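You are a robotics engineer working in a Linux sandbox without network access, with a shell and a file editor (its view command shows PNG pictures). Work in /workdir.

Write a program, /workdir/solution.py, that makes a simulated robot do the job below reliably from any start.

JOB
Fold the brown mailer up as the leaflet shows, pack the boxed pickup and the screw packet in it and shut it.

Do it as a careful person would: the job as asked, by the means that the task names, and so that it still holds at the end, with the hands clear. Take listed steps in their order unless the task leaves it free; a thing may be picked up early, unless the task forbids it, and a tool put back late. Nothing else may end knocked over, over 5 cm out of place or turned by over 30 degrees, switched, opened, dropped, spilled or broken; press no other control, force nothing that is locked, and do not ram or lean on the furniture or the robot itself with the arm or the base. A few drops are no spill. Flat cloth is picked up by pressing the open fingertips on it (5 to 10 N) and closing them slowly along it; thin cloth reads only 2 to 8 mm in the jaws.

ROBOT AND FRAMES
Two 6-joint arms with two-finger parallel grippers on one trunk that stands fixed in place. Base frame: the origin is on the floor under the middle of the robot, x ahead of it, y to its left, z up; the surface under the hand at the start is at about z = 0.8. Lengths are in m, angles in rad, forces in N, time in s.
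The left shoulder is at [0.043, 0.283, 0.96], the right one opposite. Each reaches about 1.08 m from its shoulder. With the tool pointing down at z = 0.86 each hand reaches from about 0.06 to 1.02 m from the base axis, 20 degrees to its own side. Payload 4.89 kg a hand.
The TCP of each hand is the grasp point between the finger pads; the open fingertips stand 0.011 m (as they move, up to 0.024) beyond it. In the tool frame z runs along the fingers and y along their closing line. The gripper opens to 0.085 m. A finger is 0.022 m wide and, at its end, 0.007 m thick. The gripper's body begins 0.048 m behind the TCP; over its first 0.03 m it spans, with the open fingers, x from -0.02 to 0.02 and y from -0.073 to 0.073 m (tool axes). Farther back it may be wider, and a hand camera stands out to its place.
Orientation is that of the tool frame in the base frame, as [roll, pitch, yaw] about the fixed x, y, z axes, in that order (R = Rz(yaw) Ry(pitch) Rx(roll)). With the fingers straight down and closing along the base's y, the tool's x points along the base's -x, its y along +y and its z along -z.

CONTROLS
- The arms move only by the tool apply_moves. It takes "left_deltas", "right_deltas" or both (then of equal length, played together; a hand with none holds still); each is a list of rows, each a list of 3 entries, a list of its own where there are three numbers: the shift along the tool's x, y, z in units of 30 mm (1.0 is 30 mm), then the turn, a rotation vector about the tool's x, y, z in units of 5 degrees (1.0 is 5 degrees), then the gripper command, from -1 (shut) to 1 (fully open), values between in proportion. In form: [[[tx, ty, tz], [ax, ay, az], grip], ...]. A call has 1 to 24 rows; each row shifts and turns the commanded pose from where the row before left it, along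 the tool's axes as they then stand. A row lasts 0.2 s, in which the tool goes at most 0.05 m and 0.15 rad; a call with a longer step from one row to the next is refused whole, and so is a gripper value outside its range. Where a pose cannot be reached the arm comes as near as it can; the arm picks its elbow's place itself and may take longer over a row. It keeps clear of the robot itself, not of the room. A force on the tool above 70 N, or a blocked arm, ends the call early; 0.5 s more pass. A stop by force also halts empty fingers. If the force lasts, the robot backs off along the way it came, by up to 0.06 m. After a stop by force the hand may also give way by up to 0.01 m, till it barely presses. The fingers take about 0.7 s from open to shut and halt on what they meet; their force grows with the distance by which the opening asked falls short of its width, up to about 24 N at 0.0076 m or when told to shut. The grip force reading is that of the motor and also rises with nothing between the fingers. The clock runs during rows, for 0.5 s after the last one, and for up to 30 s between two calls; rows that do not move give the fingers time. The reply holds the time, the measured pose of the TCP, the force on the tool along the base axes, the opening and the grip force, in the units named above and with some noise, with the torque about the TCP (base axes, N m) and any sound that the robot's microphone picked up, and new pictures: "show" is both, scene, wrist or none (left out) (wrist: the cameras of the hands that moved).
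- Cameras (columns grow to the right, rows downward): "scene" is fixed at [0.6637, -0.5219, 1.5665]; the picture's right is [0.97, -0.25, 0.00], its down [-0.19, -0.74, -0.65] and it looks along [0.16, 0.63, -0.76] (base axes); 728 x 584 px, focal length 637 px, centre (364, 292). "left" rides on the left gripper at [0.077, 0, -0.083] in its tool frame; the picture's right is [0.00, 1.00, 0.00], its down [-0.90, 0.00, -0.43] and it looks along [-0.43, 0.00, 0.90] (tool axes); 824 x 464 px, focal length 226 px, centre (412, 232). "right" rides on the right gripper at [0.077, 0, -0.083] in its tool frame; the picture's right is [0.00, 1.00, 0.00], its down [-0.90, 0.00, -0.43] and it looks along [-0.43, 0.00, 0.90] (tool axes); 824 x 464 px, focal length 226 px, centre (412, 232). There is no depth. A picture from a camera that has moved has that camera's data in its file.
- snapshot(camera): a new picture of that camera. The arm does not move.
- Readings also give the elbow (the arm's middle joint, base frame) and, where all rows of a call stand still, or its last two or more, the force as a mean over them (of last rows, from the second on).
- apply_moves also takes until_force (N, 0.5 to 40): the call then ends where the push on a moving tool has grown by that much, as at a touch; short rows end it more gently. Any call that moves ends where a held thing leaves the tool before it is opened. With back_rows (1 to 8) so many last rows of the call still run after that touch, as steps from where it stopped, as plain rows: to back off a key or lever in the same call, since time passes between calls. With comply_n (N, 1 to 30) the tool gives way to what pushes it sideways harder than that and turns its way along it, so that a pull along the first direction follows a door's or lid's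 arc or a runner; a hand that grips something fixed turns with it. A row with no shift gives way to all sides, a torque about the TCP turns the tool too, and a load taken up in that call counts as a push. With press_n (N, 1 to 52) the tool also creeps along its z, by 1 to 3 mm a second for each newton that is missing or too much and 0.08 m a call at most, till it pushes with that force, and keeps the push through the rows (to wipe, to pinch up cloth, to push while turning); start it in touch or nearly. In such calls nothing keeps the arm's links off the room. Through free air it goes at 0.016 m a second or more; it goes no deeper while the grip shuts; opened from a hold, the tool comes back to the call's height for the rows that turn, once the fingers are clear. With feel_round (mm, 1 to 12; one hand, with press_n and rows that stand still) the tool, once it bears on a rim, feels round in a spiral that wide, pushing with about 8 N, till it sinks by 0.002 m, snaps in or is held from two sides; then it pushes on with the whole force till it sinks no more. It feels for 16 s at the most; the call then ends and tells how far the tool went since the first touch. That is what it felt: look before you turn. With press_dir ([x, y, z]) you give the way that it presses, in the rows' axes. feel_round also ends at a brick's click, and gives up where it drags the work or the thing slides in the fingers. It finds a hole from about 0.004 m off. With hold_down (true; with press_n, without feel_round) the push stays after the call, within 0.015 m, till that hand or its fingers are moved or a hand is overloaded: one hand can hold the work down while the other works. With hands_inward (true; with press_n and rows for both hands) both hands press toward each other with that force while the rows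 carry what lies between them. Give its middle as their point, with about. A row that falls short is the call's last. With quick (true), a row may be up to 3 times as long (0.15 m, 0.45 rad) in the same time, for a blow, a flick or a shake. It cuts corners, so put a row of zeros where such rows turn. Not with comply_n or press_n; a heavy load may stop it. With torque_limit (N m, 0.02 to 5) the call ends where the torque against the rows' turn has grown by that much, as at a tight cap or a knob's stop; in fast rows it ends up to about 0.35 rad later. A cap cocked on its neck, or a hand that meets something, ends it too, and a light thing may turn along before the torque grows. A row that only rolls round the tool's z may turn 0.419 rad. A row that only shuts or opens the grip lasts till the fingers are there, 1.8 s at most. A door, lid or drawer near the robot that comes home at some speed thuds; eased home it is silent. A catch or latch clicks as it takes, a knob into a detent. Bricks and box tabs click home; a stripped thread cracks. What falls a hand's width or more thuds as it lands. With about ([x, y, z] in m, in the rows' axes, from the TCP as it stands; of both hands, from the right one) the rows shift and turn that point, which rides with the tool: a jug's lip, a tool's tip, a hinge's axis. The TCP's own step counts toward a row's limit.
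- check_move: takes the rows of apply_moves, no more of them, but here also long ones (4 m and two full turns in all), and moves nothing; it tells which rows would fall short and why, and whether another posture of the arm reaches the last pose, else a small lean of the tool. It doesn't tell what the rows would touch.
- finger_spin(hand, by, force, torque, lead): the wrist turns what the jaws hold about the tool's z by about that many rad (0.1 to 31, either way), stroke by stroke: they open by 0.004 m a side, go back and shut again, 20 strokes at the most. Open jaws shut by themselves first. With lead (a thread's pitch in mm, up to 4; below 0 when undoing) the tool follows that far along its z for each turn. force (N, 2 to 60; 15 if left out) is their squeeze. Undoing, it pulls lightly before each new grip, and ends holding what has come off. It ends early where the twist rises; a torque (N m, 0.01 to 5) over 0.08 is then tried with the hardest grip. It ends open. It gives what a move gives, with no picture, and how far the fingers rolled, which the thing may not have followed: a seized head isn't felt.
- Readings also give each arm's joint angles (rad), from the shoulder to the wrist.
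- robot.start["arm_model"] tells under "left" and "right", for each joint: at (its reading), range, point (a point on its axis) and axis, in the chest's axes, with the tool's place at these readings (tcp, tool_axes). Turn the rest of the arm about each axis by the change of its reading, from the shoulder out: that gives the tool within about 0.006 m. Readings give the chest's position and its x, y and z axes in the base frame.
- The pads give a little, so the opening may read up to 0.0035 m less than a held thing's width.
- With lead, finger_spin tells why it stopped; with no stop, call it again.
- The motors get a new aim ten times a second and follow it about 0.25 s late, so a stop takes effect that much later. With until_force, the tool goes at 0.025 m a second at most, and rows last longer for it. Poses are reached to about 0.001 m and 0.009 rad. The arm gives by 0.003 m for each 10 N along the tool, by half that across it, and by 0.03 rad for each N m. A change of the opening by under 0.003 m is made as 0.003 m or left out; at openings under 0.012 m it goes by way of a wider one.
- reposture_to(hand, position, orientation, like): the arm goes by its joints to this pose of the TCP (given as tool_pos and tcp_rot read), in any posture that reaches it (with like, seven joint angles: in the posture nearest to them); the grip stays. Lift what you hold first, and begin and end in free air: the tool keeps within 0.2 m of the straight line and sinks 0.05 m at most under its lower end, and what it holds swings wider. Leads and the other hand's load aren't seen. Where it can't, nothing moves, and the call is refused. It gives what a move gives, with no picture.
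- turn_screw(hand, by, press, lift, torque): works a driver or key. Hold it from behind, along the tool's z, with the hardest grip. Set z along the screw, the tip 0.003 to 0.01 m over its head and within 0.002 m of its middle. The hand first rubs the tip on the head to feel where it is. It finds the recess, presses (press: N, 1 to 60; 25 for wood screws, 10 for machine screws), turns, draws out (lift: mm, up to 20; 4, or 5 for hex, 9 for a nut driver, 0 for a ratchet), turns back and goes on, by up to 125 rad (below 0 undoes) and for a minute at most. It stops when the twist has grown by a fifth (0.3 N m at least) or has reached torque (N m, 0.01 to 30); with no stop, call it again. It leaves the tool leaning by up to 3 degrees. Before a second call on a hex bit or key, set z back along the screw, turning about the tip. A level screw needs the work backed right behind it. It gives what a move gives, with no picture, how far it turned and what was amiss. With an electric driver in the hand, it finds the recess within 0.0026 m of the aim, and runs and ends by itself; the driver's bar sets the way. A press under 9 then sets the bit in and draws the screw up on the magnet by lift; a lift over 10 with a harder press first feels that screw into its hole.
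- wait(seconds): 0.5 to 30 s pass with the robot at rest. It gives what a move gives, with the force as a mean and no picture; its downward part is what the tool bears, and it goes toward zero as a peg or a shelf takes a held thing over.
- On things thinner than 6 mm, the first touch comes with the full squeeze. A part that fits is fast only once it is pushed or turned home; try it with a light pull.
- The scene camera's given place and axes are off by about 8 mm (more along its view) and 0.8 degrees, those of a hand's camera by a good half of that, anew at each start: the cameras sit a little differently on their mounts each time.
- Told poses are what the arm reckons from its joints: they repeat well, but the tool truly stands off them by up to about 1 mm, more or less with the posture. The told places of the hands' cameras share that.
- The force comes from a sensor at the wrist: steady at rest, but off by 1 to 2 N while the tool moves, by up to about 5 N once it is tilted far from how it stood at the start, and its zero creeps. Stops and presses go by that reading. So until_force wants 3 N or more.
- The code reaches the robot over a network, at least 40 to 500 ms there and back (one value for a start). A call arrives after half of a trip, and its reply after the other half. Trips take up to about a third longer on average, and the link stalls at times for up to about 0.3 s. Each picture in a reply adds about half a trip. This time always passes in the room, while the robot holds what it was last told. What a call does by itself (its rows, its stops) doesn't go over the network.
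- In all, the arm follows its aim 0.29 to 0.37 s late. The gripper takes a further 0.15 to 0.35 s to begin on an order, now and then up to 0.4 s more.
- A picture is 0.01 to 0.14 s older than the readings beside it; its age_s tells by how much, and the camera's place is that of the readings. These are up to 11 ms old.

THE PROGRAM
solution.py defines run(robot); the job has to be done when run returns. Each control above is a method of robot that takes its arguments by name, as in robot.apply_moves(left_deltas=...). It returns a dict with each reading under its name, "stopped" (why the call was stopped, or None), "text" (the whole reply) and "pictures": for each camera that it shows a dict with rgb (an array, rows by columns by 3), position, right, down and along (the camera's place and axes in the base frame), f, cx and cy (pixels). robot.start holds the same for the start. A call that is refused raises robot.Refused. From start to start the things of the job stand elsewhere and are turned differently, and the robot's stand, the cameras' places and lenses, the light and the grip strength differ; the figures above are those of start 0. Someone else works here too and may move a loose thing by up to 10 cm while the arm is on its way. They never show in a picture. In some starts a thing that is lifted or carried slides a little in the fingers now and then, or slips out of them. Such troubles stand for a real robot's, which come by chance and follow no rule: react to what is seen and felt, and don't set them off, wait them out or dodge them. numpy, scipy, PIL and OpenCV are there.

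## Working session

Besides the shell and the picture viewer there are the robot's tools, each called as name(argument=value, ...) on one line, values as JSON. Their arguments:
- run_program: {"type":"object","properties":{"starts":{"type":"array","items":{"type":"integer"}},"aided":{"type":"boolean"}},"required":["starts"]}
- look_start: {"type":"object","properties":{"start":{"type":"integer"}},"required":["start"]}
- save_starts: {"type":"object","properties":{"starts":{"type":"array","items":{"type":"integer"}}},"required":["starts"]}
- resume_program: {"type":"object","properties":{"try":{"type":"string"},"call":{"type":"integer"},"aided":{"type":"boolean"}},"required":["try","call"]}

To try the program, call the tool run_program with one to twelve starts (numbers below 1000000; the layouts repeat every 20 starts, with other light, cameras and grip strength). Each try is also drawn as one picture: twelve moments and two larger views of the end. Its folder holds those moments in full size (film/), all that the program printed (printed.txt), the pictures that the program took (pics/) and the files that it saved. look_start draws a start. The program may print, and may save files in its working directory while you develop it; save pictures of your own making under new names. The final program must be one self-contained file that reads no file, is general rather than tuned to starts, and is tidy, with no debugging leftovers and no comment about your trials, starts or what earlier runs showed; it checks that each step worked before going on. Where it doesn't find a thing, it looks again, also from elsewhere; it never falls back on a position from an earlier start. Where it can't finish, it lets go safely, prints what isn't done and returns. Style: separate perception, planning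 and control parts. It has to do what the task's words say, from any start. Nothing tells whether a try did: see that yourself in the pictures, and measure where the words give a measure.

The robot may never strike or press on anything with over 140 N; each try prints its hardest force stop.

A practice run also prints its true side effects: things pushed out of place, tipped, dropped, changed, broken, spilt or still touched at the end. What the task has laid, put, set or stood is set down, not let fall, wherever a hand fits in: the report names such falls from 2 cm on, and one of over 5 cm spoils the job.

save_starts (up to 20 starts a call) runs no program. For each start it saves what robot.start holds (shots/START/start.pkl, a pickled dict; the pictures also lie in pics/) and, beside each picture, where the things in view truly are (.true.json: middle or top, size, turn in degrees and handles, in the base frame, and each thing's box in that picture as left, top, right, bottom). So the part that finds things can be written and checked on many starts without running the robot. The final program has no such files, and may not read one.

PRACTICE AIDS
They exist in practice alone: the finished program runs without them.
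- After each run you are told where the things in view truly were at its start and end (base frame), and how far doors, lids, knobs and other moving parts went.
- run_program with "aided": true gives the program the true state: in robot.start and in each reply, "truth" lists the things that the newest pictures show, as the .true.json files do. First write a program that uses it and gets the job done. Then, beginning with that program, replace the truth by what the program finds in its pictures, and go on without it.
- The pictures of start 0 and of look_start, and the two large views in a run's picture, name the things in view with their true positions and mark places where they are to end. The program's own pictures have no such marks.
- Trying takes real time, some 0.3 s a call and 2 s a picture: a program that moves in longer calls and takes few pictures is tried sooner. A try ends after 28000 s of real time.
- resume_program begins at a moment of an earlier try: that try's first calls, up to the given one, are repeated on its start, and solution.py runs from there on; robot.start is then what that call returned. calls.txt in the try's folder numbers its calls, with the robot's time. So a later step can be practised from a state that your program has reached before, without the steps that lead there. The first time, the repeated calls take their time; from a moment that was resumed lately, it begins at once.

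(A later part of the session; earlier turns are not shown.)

```bash
cd /workdir && ls . src dev && wc -l src/* && cat src/10_geometry.py src/20_mailer.py src/30_perception.py
```

```text
.:
dev
old
pics
runs
shots
solution.py
src
st
start0
view

dev:
aid.py
kin.py
lay.py
mk.py
mkx.py
pt.py
reach.py
replica.py
sim.py
vis.py
x_lock.py

src:
10_geometry.py
20_mailer.py
30_perception.py
35_planning.py
40_arms.py
50_job.py
   74 src/10_geometry.py
   49 src/20_mailer.py
  249 src/30_perception.py
  247 src/35_planning.py
  119 src/40_arms.py
  311 src/50_job.py
 1049 total
import re
from collections import namedtuple
from functools import cached_property, lru_cache
from itertools import compress

import cv2
import numpy as np
from scipy.ndimage import gaussian_filter1d
from scipy.optimize import least_squares
from scipy.spatial.transform import Rotation

# ---------------------------------------------------------------------------
# Geometry
# ---------------------------------------------------------------------------

RIGHT, LEFT = 1, -1
HAND = {RIGHT: "right", LEFT: "left"}
X, Y, Z = np.eye(3)

BENCH_HEIGHT = 800.0
CARD = 3.0
PAD_HALF_WIDTH = 11.0
PAD_THICKNESS = 7.5
FULLY_OPEN = 85.0

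Pose = namedtuple("Pose", "position axes opening")


def turn(axis, degrees):
    return Rotation.from_rotvec(np.asarray(axis, float) * np.radians(degrees)).as_matrix()


def wrapped(degrees):
    return (degrees + 180) % 360 - 180


def tip_reach(opening):
    """How far the fingertips stand beyond the TCP; they swing on a link as they close."""
    return np.sqrt(57.5 ** 2 - (opening / 2 - 5.7) ** 2) - 33.0


def attitude(outward=0.0, backward=0.0, camera=-90.0):
    """Tool axes: fingers down, camera toward a heading, then leant to +x and to +y."""
    upright = turn(Z, camera) @ np.diag([1.0, -1.0, -1.0])
    return turn(X, -backward) @ turn(Y, outward) @ upright


class Frame:
    """A level frame on the bench. Seen from the left side, its x is mirrored."""

    def __init__(self, origin, yaw, side=RIGHT):
        self.origin, self.yaw, self.side = np.array(origin, float), float(yaw), side
        self.axes = turn(Z, yaw) @ np.diag([side, 1.0, 1.0])

    def seen_from(self, side):
        return Frame(self.origin, self.yaw, side)

    def moved(self, x=0.0, y=0.0, yaw=0.0):
        return Frame(self.to_base((x, y, 0)), self.yaw + yaw, self.side)

    def near(self, other, mm, degrees):
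        return np.linalg.norm(self.origin - other.origin) < mm and abs(wrapped(self.yaw - other.yaw)) < degrees

    def to_base(self, points):
        return self.origin + np.asarray(points, float) @ self.axes.T

    def from_base(self, points):
        return (np.asarray(points, float) - self.origin) @ self.axes

    def pose(self, point, axes, opening=0.0, at=(0, 0, 0)):
        """The pose that brings `at` (tool axes, from between the fingertips) to the point."""
        tcp = np.asarray(point, float) - axes @ (np.asarray(at, float) + Z * tip_reach(opening))
        return Pose(self.to_base(tcp), self.axes @ axes @ np.diag([1.0, self.side, 1.0]), opening)

# ---------------------------------------------------------------------------
# The things of the job, in mm. The mailer's frame lies under the middle of its
# floor, with x along its length and y toward the lid.
# ---------------------------------------------------------------------------

FRONT, BACK = -1, 1
END = {FRONT: "front", BACK: "back"}
HALF_LENGTH, HALF_WIDTH, WALL = 88.0, 46.5, 59.0

Panel = namedtuple("Panel", "parent hinge flat outline")
Mailer = namedtuple("Mailer", "frame folds")
Item = namedtuple("Item", "name size hues hand")

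PICKUP = Item("boxed pickup", (92.0, 36.0, 18.0), (150, 200), LEFT)
SCREWS = Item("screw packet", (60.0, 40.0, 16.0), (36, 60), RIGHT)


def rectangle(x0, x1, y0, y1):
    return [(x0, y0), (x1, y0), (x1, y1), (x0, y1)]


def cut_blank():
    """The panels of the flat blank; each follows the one that it is hinged to."""
    rim, nose = HALF_WIDTH + WALL, 195.0
    tuck = [(72.5, nose), (72, 228), (67, 241), (55, 247)]
    ear = np.array([(85, 49.5), (123, 49.5), (127, 54), (127, 87), (103, 102), (85, 103.5)])
    wing = [(77, 107.5), (89, 110), (102, 118), (115, 130), (127, 146), (127, 171), (77, 189.5)]
    panels = {
        "floor": Panel(None, 0.0, Y, rectangle(-HALF_LENGTH, HALF_LENGTH, -HALF_WIDTH, HALF_WIDTH)),
        "front wall": Panel("floor", HALF_WIDTH, -Y, rectangle(-85, 85, -rim, -HALF_WIDTH)),
        "back wall": Panel("floor", HALF_WIDTH, Y, rectangle(-85, 85, HALF_WIDTH, rim)),
        "lid": Panel("back wall", rim, Y, rectangle(-77, 77, rim, nose)),
        "tuck flap": Panel("lid", nose, Y, tuck + [(-x, y) for x, y in tuck[::-1]])}
    for side, hand in HAND.items():
        for name, parent, hinge, outline in (
                ("front ear", "front wall", 85.0, ear * (1, -1)),
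                ("back ear", "back wall", 85.0, ear),
                ("outer wall", "floor", HALF_LENGTH, rectangle(HALF_LENGTH, 147.2, -47.5, 47.5)),
                ("wall top", hand + " outer wall", 147.2, rectangle(147.2, 154, -44, 44)),
                ("inner wall", hand + " wall top", 154.0, [(154, -44), (211.5, -41), (211.5, 41), (154, 44)]),
                ("lid wing", "lid", 77.0, wing)):
            panels[f"{hand} {name}"] = Panel(parent, hinge, side * X, np.multiply(outline, (side, 1)))
    return panels


PANELS = cut_blank()
FLAT = {name: 0.0 for name, panel in PANELS.items() if panel.parent}


# ---------------------------------------------------------------------------
# Perception. The card is nearly the colour of the bench, so the mailer is found
# by laying a model of its edges over the pictures of both hand cameras.
# ---------------------------------------------------------------------------

DIRECTIONS = 16


def edge_filters():
    """For each direction of a line, a filter for steps across it and one for thin stripes."""
    x, y = np.meshgrid(np.arange(-8, 9), np.arange(-8, 9))
    filters = []
    for angle in np.arange(DIRECTIONS) * np.pi / DIRECTIONS:
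        along = (x * np.cos(angle) + y * np.sin(angle)) / 3.5
        across = (y * np.cos(angle) - x * np.sin(angle)) / 1.4
        bell = np.exp(-(along ** 2 + across ** 2) / 2)
        pair = [bell * (wave - np.average(wave, weights=bell))
                for wave in (np.sin(1.1 * across), np.cos(1.1 * across))]
        filters.append([(kernel / np.linalg.norm(kernel)).astype(np.float32) for kernel in pair])
    return filters


class View:
    """A picture of a hand camera. `mount` corrects its told place: a shift, then a turn."""

    FILTERS = edge_filters()

    def __init__(self, side, picture, mount):
        self.side, self.rgb = side, np.asarray(picture["rgb"], np.uint8)
        self.focal, self.centre = picture["f"], np.array([picture["cx"], picture["cy"]]) - 0.5
        self.told = (1000 * np.array(picture["position"], float),
                     np.array([picture[key] for key in ("right", "down", "along")], float).T)
        self.remount(mount)
        value = self.rgb.max(axis=2)
        dark = cv2.erode((value < 0.42 * np.percentile(value, 70)).astype(np.uint8), np.ones((7, 7)))
        self.blind = cv2.dilate(dark, np.ones((13, 13)), borderType=cv2.BORDER_CONSTANT, borderValue=1) > 0

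    def remount(self, mount):
        position, axes = self.told
        self.position, self.axes = position + axes @ mount[:3], axes @ turn(mount[3:], 1)

    @cached_property
    def edges(self):
        """How clearly, from 0 to 1, a line of each direction runs through each pixel."""
        red, green, blue = cv2.split(np.log(self.rgb.astype(np.float32) + 8))
        shades = cv2.merge([(red + green + blue) / 3, blue - (red + green) / 2])
        energy = np.sqrt([sum(cv2.filter2D(shades, -1, kernel) ** 2 for kernel in pair).sum(axis=2)
                          for pair in self.FILTERS])
        usual = np.median(energy[:, ::4, ::4][:, ~self.blind[::4, ::4]])
        around = cv2.GaussianBlur(energy.mean(axis=0), (0, 0), 4)
        return energy / (energy + 2.5 * usual + around) * ~self.blind

    def project(self, points):
        local = (points - self.position) @ self.axes
        return self.centre + self.focal * local[..., :2] / np.maximum(local[..., 2:], 1e-3)

    def on_level(self, pixels, height):
        flat = (np.asarray(pixels, float) - self.centre) / self.focal
        rays = flat @ self.axes[:, :2].T + self.axes[:, 2]
        return self.position + rays * (height - self.position[2]) / np.minimum(rays[..., 2:], -1e-3)

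    def _inside(self, pixels):
        return np.clip(pixels, 0, np.array(self.blind.shape[::-1]) - 1.51)

    def sees(self, pixels):
        index = np.rint(self._inside(pixels)).astype(int)
        return ~self.blind[index[..., 1], index[..., 0]]

    def lines(self, points, tangents):
        pixels = self.project(points)
        return pixels, self.project(points + tangents) - pixels

    def edge_at(self, pixels, runs):
        layer = np.rint(np.arctan2(runs[..., 1], runs[..., 0]) * DIRECTIONS / np.pi).astype(int) % DIRECTIONS
        (du, dv), (u, v) = np.modf(np.moveaxis(self._inside(pixels), -1, 0))
        u, v, edges = u.astype(int), v.astype(int), self.edges
        return ((edges[layer, v, u] * (1 - du) + edges[layer, v, u + 1] * du) * (1 - dv)
                + (edges[layer, v + 1, u] * (1 - du) + edges[layer, v + 1, u + 1] * du) * dv)


class Wireframe:
    """Points along the cut edges, creases and slots of the mailer, and where folding puts them."""

    SPACING = 7.0

    def __init__(self):
        self.names = list(PANELS)
        lines = [(0, (x, -9), (x, 9)) for x in (-81.2, 81.2)]
        self.borders = np.tile([0.0, 0.0, 1.0], (len(PANELS), 8, 1))
        for index, panel in enumerate(PANELS.values()):
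            outline = np.array(panel.outline, float)
            for corner, (a, b) in enumerate(zip(outline, np.roll(outline, -1, axis=0))):
                lines.append((index, a, b))
                border = np.cross([*a, 1], [*b, 1])
                self.borders[index, corner] = border * np.sign(border @ [*outline.mean(axis=0), 1])
        samples = []
        for index, a, b in lines:
            a, run = np.append(a, CARD / 2), np.append(np.subtract(b, a), 0)
            count = max(1, round(np.linalg.norm(run) / self.SPACING))
            for point in a + np.outer((np.arange(count) + 0.5) / count, run):
                samples.append((index, point, run / np.linalg.norm(run), self._neighbour(index, point)))
        self.panel, self.points, self.tangents, self.neighbour = map(np.array, zip(*samples))

    def _neighbour(self, index, point):
        """The panel beyond the crease that the point lies on, or -1 on a cut edge."""
        for other, panel in enumerate(PANELS.values()):
            hinged = self.names[index] == panel.parent or PANELS[self.names[index]].parent == self.names[other]
            if hinged and cv2.pointPolygonTest(np.float32(panel.outline), point[:2].tolist(), True) > -0.1:
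                return other
        return -1

    def folded(self, mailer):
        """For each panel, the turn and the shift that take it from the flat blank to its place."""
        placed = {"floor": (mailer.frame.axes, mailer.frame.origin)}
        for name, angle in mailer.folds.items():
            panel = PANELS[name]
            axes, shift = placed[panel.parent]
            spin = np.outer(Z, panel.flat) - np.outer(panel.flat, Z)
            bent = axes @ (np.eye(3) + np.sin(np.radians(angle)) * spin
                           + (1 - np.cos(np.radians(angle))) * spin @ spin)
            placed[name] = bent, shift + (axes - bent) @ (panel.flat * panel.hinge + Z * CARD / 2)
        return [np.array(part) for part in zip(*placed.values())]

    def edges(self, folded, eye):
        """Points and tangents; a crease shows on that face of the card which is turned to the eye."""
        axes, shifts = folded[0][self.panel], folded[1][self.panel]
        points, normals = np.einsum("nij,nj->ni", axes, self.points) + shifts, axes[:, :, 2]
        facing = np.sign(np.sum((eye - points) * normals, axis=1)) * (self.neighbour >= 0)
        return points + normals * facing[:, None] * CARD / 2, np.einsum("nij,nj->ni", axes, self.tangents)

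    def showing(self, folded, eye, points):
        """How much each point should show: not at all if hidden, little on a crease that is flat."""
        axes, shifts = folded
        ends, start = (points - shifts[:, None]) @ axes, (eye - shifts[:, None]) @ axes
        crosses = (ends[..., 2] * np.sign(start[..., 2])) < -0.5
        hits = ends + (start - ends) * ends[..., 2:] / (ends[..., 2:] - start[..., 2:] + 1e-9)
        hits[..., 2] = 1
        hidden = (crosses & (hits @ self.borders.transpose(0, 2, 1) > 0).all(axis=2)).any(axis=0)
        bend = 1 - np.sum(axes[self.panel, :, 2] * axes[self.neighbour, :, 2], axis=1)
        return np.where(self.neighbour < 0, 1.0, np.clip(2 * bend, 0, 0.7)) * ~hidden


WIREFRAME = Wireframe()


def support(mailer, views):
    """How well the pictures bear out the model's edges: in sum, and as a mean."""
    folded, strengths, weights = WIREFRAME.folded(mailer), [], []
    for view in views:
        points, tangents = WIREFRAME.edges(folded, view.position)
        pixels, runs = view.lines(points, tangents)
        strengths.append(view.edge_at(pixels, runs))
        weights.append(WIREFRAME.showing(folded, view.position, points) * view.sees(pixels)
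                       * np.minimum(np.linalg.norm(runs, axis=1), 1))
    total, weight = np.sum(np.multiply(strengths, weights)), np.sum(weights)
    return total - 0.38 * weight, total / max(weight, 40)


def adjusted(mailer, change):
    folds = dict(zip(mailer.folds, np.add(list(mailer.folds.values()), change[3:])))
    return Mailer(mailer.frame.moved(*change[:3]), folds)


def settle(model, spreads, views, reaches):
    """The numbers for which `model(numbers)` lies best on the nearest edges in the pictures."""
    numbers = np.zeros(len(spreads))
    for reach in reaches:
        folded, targets = WIREFRAME.folded(model(numbers)), []
        offsets = np.arange(-reach, reach + 0.1, 0.25)
        for view in views:
            points, tangents = WIREFRAME.edges(folded, view.position)
            pixels, runs = view.lines(points, tangents)
            normals = runs[:, ::-1] * (1, -1) / (np.linalg.norm(runs, axis=1, keepdims=True) + 1e-9)
            profile = view.edge_at(pixels + offsets[:, None, None] * normals, runs)
            nearest = np.argmax(gaussian_filter1d(profile, 2, axis=0) - 0.05 * (offsets[:, None] / reach) ** 2, axis=0)
            weights = (WIREFRAME.showing(folded, view.position, points) * (abs(offsets[nearest]) < reach)
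                       * np.clip(profile.max(axis=0) - 0.35, 0, 0.3))
            targets.append((pixels + offsets[nearest, None] * normals, normals, np.sqrt(weights)))

        def misfits(trial):
            folded = WIREFRAME.folded(model(trial))
            parts = [trial / spreads]
            for view, (pixels, normals, weights) in zip(views, targets):
                gap = np.sum((view.project(WIREFRAME.edges(folded, view.position)[0]) - pixels) * normals, axis=1)
                parts.append(2 * weights * gap / (1 + (3 * gap / reach) ** 2) ** 0.35)
            return np.concatenate(parts)

        numbers = least_squares(misfits, numbers, x_scale=spreads, max_nfev=6).x
    return numbers


def search_places(mailer, views, reach, twists, count):
    """The likeliest places of the mailer within `reach` of where it was, judged by its level edges."""
    cell, folded = 2.5, WIREFRAME.folded(mailer)
    points, tangents = WIREFRAME.edges(folded, views[0].position)
    showing = np.array([WIREFRAME.showing(folded, view.position, points) > 0.5 for view in views])
    used = np.flatnonzero(showing.any(axis=0) & (abs(tangents[:, 2]) < 0.2))
    arms = points[used] - mailer.frame.origin
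    steps, margin = int(reach / cell), int(np.linalg.norm(arms[:, :2], axis=1).max() / cell) + 2
    axis = np.arange(-steps - margin, steps + margin + 1) * cell
    grid = mailer.frame.origin + axis[:, None, None] * X + axis[None, :, None] * Y

    @lru_cache(maxsize=None)
    def evidence(height, heading, seen_by):
        total = np.zeros(grid.shape[:2], np.float32)
        for view in compress(views, seen_by):
            pixels, runs = view.lines(grid + height * Z, turn(Z, heading)[:, 0])
            total += (view.edge_at(pixels, runs) - 0.25) * view.sees(pixels)
        return total

    found = []
    for twist in twists:
        votes = np.zeros((2 * steps + 1,) * 2, np.float32)
        for index, (x, y, z) in zip(used, arms @ turn(Z, twist).T):
            heading = np.degrees(np.arctan2(tangents[index, 1], tangents[index, 0])) + twist
            layer = evidence(2 * round(z / 2), round(heading / 10) * 10 % 180, tuple(showing[:, index]))
            votes += layer[margin + round(x / cell):, margin + round(y / cell):][:len(votes), :len(votes)]
        best = np.unravel_index(votes.argmax(), votes.shape)
        found.append((votes[best], twist, grid[best[0] + margin, best[1] + margin]))
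    places = []
    for _, twist, origin in sorted(found, key=lambda entry: -entry[0]):
        frame = Frame(origin, wrapped(mailer.frame.yaw + twist))
        if not any(frame.near(other, 12, 6) for other in places):
            places.append(frame)
    return [mailer._replace(frame=frame) for frame in places[:count]]


def fit_mailer(mailer, views, stiff=False):
    spreads = np.array([8, 8, 4] + [0.3 if stiff else 5] * len(mailer.folds))
    return adjusted(mailer, settle(lambda change: adjusted(mailer, change), spreads, views, (4, 2.5, 1.5)))


def scan_fold(mailer, views, name, angles):
    trials = [mailer._replace(folds={**mailer.folds, name: angle}) for angle in angles]
    return max([mailer] + trials, key=lambda trial: support(trial, views)[0]
               - min(abs(trial.folds[name] - mailer.folds[name]) / 20, 1))


def calibrate(mailer, views):
    """The errors of the cameras' mounts that make all views of the flat blank agree."""
    def model(numbers):
        for view in views:
            view.remount(numbers[:6] if view.side == LEFT else numbers[6:12])
        return mailer._replace(frame=Frame(mailer.frame.origin + numbers[12:15], mailer.frame.yaw + numbers[15]))

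    numbers = settle(model, np.array([5, 5, 5, 1, 1, 1] * 2 + [15, 15, 10, 4]), views, (7, 5, 3, 2, 1.5))
    return {LEFT: numbers[:6], RIGHT: numbers[6:12]}, model(numbers)
```

```bash
cd /workdir && cat src/35_planning.py
```

```text
# ---------------------------------------------------------------------------
# Planning. Paths are laid out for the right hand; a frame seen from the left
# side mirrors them. Card springs back about halfway, so folds go far past square.
# ---------------------------------------------------------------------------

HUB = (0.0, 30.0)
OVERHANG_PLACE, TURNING_PLACE = 74.0, 195.0


class Crease:
    """A hinge line: a point on it, the way its panel lies when flat and the way it folds."""

    def __init__(self, point, flat, folded):
        self.point, self.flat, self.folded = (np.array(v, float) for v in (point, flat, folded))

    def direction(self, angle):
        return self.flat * np.cos(np.radians(angle)) + self.folded * np.sin(np.radians(angle))

    def swing(self, angle):
        return turn(np.cross(self.flat, self.folded), angle)

    def at(self, angle, radius):
        return self.point + radius * self.direction(angle)

    def outside(self, angle, radius, gap=0.0):
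        return self.at(angle, radius) - self.direction(angle + 90) * (CARD / 2 + gap)

    def behind(self, angle, radius, axes):
        """Where shut fingertips stand when they touch the panel's outer face."""
        across = np.abs(self.direction(angle + 90) @ axes)
        return self.outside(angle, radius, PAD_HALF_WIDTH * across[0] + PAD_THICKNESS * across[1])


SIDE_CREASE = Crease((HALF_LENGTH, 0, CARD / 2), X, Z)
LID_CREASE = Crease((0, HALF_WIDTH, WALL + CARD / 2), Z, -Y)


def wall_crease(end, x):
    return Crease((x, end * HALF_WIDTH, CARD / 2), end * Y, Z)


def wing_crease(lid):
    return Crease(LID_CREASE.at(lid, 46) + 77 * X, X, LID_CREASE.direction(lid + 90))


def tuck_crease(lid):
    return Crease(LID_CREASE.at(lid, 89.5), LID_CREASE.direction(lid), LID_CREASE.direction(lid + 90))


def between(keys, step=6.0):
    """Rows of numbers from key to key, with the first number changing by `step` at most."""
    keys = np.array(keys, float)
    rows = [keys[0]]
    for a, b in zip(keys, keys[1:]):
        rows += list(np.linspace(a, b, 1 + max(1, int(np.ceil(abs(b[0] - a[0]) / step))))[1:])
    return rows


def sweep(frame, crease, keys):
    """Shut fingertips push a panel round. Keys: fold angle, radius and the hand's attitude."""
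    return [frame.pose(crease.behind(angle, radius, attitude(*lean)), attitude(*lean))
            for angle, radius, *lean in between(keys)]


def raised(pose, by):
    return pose._replace(position=pose.position + Z * by)


def drawn_back(pose, by):
    return pose._replace(position=pose.position - pose.axes[:, 2] * by)


def lookout(frame, shift=0.0):
    return frame.pose((195, 50 + shift, 195), attitude(28, -5 + shift / 5, -90))


def place_ahead(bench, inside):
    """The place straight before the robot that lies so far inside the bench's edge."""
    inward = bench.axes[:, 1]
    return Frame([(bench.origin @ inward + inside) / inward[0], 0, bench.origin[2]], bench.yaw)


def work_place(bench, distance, deepest):
    wanted = bench.from_base([distance, 0, bench.origin[2]])[1]
    place = place_ahead(bench, np.clip(wanted, OVERHANG_PLACE + 10, deepest))
    return Frame(place.origin, -90 + wrapped(bench.yaw + 90) / 3)


def next_slide(blank, bench):
    """Where the hands take the blank next: clear of the other things, round, then to the edge."""
    hub, goal = blank.moved(*HUB), place_ahead(bench, OVERHANG_PLACE).moved(*HUB)
    twist = wrapped(goal.yaw - blank.yaw)
    off = goal.from_base(hub.origin)
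    if abs(twist) < 3.5 and abs(off[0]) < 30 and abs(off[1]) < 5:
        return None
    if abs(twist) > 20:
        goal = place_ahead(bench, TURNING_PLACE)
        twist = np.clip(twist, -70, 70) if goal.from_base(hub.origin)[1] < 45 else 0.0
    return Frame(hub.origin, -90 - twist / 2), Frame(goal.origin, -90 + twist / 2)


def slide_path(start, end, side):
    """The blank lags a little behind the fingertips that drag it, so they go farther."""
    frames = [Frame(start.origin + (end.origin - start.origin) * share,
                    start.yaw + (end.yaw - start.yaw) * share, side) for share in np.linspace(0, 1.09, 13)]
    return [frame.pose((88, 0, CARD), attitude()) for frame in frames]


def holding_pose(frame, x, y, lean):
    return frame.pose((x, y, CARD), attitude(*lean), at=(PAD_HALF_WIDTH, 0, 0))


def front_pinch(frame, angle, opening=0.0, lift=0.0, roll=0.0):
    tilt = turn(Y, roll)
    point = tilt @ wall_crease(FRONT, 35).at(angle, 30) + Z * lift
    return frame.pose(point, tilt @ attitude(22, angle - 90, 0), opening)


def hook_front_path(frame):
    """A finger's side takes the front wall by the edge that overhangs the bench."""
    crease, lean = wall_crease(FRONT, 40), (10, -25, -90)
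    hook = [frame.pose(crease.at(angle, radius), attitude(*lean), at=(-PAD_HALF_WIDTH, 0, -16))
            for angle, radius in between([(0, 68), (1, 59), (50, 58)])]
    return hook + sweep(frame, crease, [(60, 45, *lean), (100, 48, *lean), (80, 48, *lean), (30, 54, *lean), (18, 72, *lean)])


def crease_front_path(frame):
    return sweep(frame, wall_crease(FRONT, 40),
                 [(18, 72, 10, -25, -90), (30, 54, 10, -25, -90), (60, 48, 10, -25, -90), (110, 46, 15, -20, -90),
                  (140, 41, 15, -10, -90), (155, 41, 15, -10, -90)])


def lift_back_paths(frame):
    """The way in under the lid of the tilted blank, and from there up."""
    crease, axes = wall_crease(BACK, 52), turn(Z, 28) @ attitude(56, 0, -180)
    under = [frame.pose((105, 245, 24), axes), frame.pose((52, 212, 22), axes)]
    return under, [frame.pose(crease.behind(angle, 170, axes), axes) for angle, in between([(12,), (97,)])]


def stand_back_path(frame, x, back, goal):
    """A finger's side pushes the back wall up by the far edge of the tuck flap."""
    return [frame.pose(wall_crease(BACK, x).at(angle, radius), attitude(12, 0, -90), at=(12, 0, -20))
            for angle, radius in between([(back - 5, 212), (back - 2, 200), (goal, 200)])]


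def crease_back_path(frame, back):
    return stand_back_path(frame, -40, back, 88) + sweep(
        frame, wall_crease(BACK, -40), [(100, 182, 12, 0, -90), (128, 182, 12, 15, -90), (131, 120, 12, 15, -90),
                                        (134, 46, 12, 15, -90), (152, 43, 12, 15, -90)])


def ear_path(frame, end, wall):
    crease = Crease(wall_crease(end, 85).at(wall, 17), X, -end * Y)
    away = end == BACK
    start = frame.pose(crease.point + (22, end * 48, 0), attitude(48, 0, -90))
    return [start] + sweep(frame, crease,
                           [(-20, 31, 48, 0, -90), (30, 31, 48, -8 * away, -90), (60, 29, 42, -20 * away, -90),
                            (90, 27, 30, -24 * away, -90), (130, 29, 18, -20 * away, -90),
                            (166 + 4 * away, 31, 15, -4 - 12 * away, -90)])


def lift_side_paths(frame):
    """The way in under the side flap of the tilted mailer, and from there up."""
    under = [frame.pose((x, 0, z), attitude(58, 0, -180))
             for x, z in ((260, 130), (250, 40), (235, 26), (200, 26))]
    up = [frame.pose(SIDE_CREASE.at(angle, 125), attitude(lean, 0, -180), at=(12, 0, -22))
          for angle, lean in between([(22, 58), (40, 58), (55, 40)])]
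    return under, up + sweep(frame, SIDE_CREASE, [(62, 105, 38, 0, -180), (96, 105, 38, 0, -180)])


def astride(frame, inner, height, opening):
    """Jaws over the side wall, with the inner finger's face at x = `inner`."""
    return frame.pose((inner + opening / 2, -4, CARD + height), attitude(0, -18, -90), opening)


def roll_side_paths(frame):
    """One finger stands the side flap up and lays its end level; then both roll that down."""
    up = [frame.pose(SIDE_CREASE.at(angle, radius) - 9 * Y, attitude(lean, -18, -90), 70, at=(0, 50, -17))
          for angle, radius, lean in between([(28, 148, 25), (40, 126, 25), (85, 125, 0)])]
    top = Crease((85, 0, 61), Z, -X)
    over = [astride(frame, x + PAD_THICKNESS, z, 70)
            for x, _, z in (top.outside(angle, 50) for angle, in between([(10,), (88,)], 10))]
    down = [astride(frame, *key) for key in ((42, 48, 80), (45, 32, 74), (53, 17, 57), (59, 11, 44))]
    return up + over, down


def bend_lid_path(frame):
    crease = Crease(LID_CREASE.point + 40 * X, Z, Y)
    return sweep(frame, crease, [(-14, 125, 12, -25, -90), (30, 125, 12, -10, -90), (68, 122, 12, 0, -90)])


def item_grasp(item, place, box, shoulder):
    """The grasp of an item, with the camera toward the robot, and its low way into the box."""
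    away = place.origin - shoulder
    radial = np.degrees(np.arctan2(away[1], away[0]))
    quarter = min((k for k in range(4) if item.size[1 - k % 2] < 65),
                  key=lambda k: np.cos(np.radians(place.yaw + 90 * k - radial)))
    width, frame = item.size[1 - quarter % 2], place.moved(yaw=90 * quarter)
    axes = attitude(-15 * np.cos(np.radians(frame.yaw - radial)), 0, 0)
    laid = turn(Z, -90 * (quarter % 2)) @ axes
    way = [box.seen_from(item.hand).pose((x, y, z + 6), laid, width)._replace(opening=width - 9)
           for x, y, z in ((240, 200, 42), (220, 0, 42), (160, 0, 76), (0, 0, 76), (0, 0, 0))]
    return frame.pose((0, 0, 6), axes, width), way


def lid_pinch(frame, lid):
    return frame.pose(LID_CREASE.at(lid, 44) + 60 * X, attitude(68, -lid, -180), 60)


def wing_path(frame, lid):
    crease, axes = wing_crease(lid), attitude(68, -lid, -180)
    return [frame.pose(crease.behind(angle, radius, crease.swing(follow) @ axes), crease.swing(follow) @ axes)
            for angle, radius, follow in between([(-30, 42, 0), (64, 41, 0), (120, 39, 5), (167, 38, 24)], 8)]


def over_lid(backward):
    return attitude(20, backward, -180)


def tuck_path(frame, lid):
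    crease = tuck_crease(lid)
    begin = [frame.pose(crease.at(angle, 52) + (-15, 12, -14), over_lid(5))
             for angle, in between([(-22,), (28,)], 8)]
    return begin + [frame.pose(crease.behind(angle, radius, over_lid(lean)) - 15 * X, over_lid(lean))
                    for angle, radius, lean in between([(38, 42, 5), (80, 41, 20), (134, 40, 10)])]


def tuck_pinch(frame, lid, tuck):
    return frame.pose(tuck_crease(lid).at(tuck, 14) - 15 * X, over_lid(-lid - tuck), 50)


def shut_paths(frame, lid):
    """The open jaws cradle lid and tuck, swing them over the rim, and press the lid down."""
    def cradle(angle, tuck, rear, front):
        a, b = LID_CREASE.outside(angle, 89.5 - rear), tuck_crease(angle).outside(tuck, front)
        lean = -np.degrees(np.arctan2(a[2] - b[2], a[1] - b[1]))
        return frame.pose((a + b) / 2, over_lid(lean), np.linalg.norm(a - b), at=(0, 0, 4))

    catch = [frame.pose(tuck_crease(lid).outside(tuck, radius), over_lid(lean), gap, at=(0, -gap / 2 - 1, 4))
             for tuck, radius, gap, lean in between([(62, 47, 62, 50), (90, 42, 58, 50), (120, 42, 46, 40)])]
    swing = [cradle(*key) for key in between([(lid, 126, 27, 43), (25, 126, 27, 43), (50, 124, 29, 36),
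                                              (60, 121, 31, 31), (68, 108, 34, 22)], 3)]
    press = [frame.pose(LID_CREASE.outside(angle, 56), over_lid(lean), gap, at=(0, gap / 2, 4))
             for angle, gap, lean in between([(68, 38, -16), (72, 50, -20), (93, 60, -32)], 1.5)]
    return catch, swing, press
```

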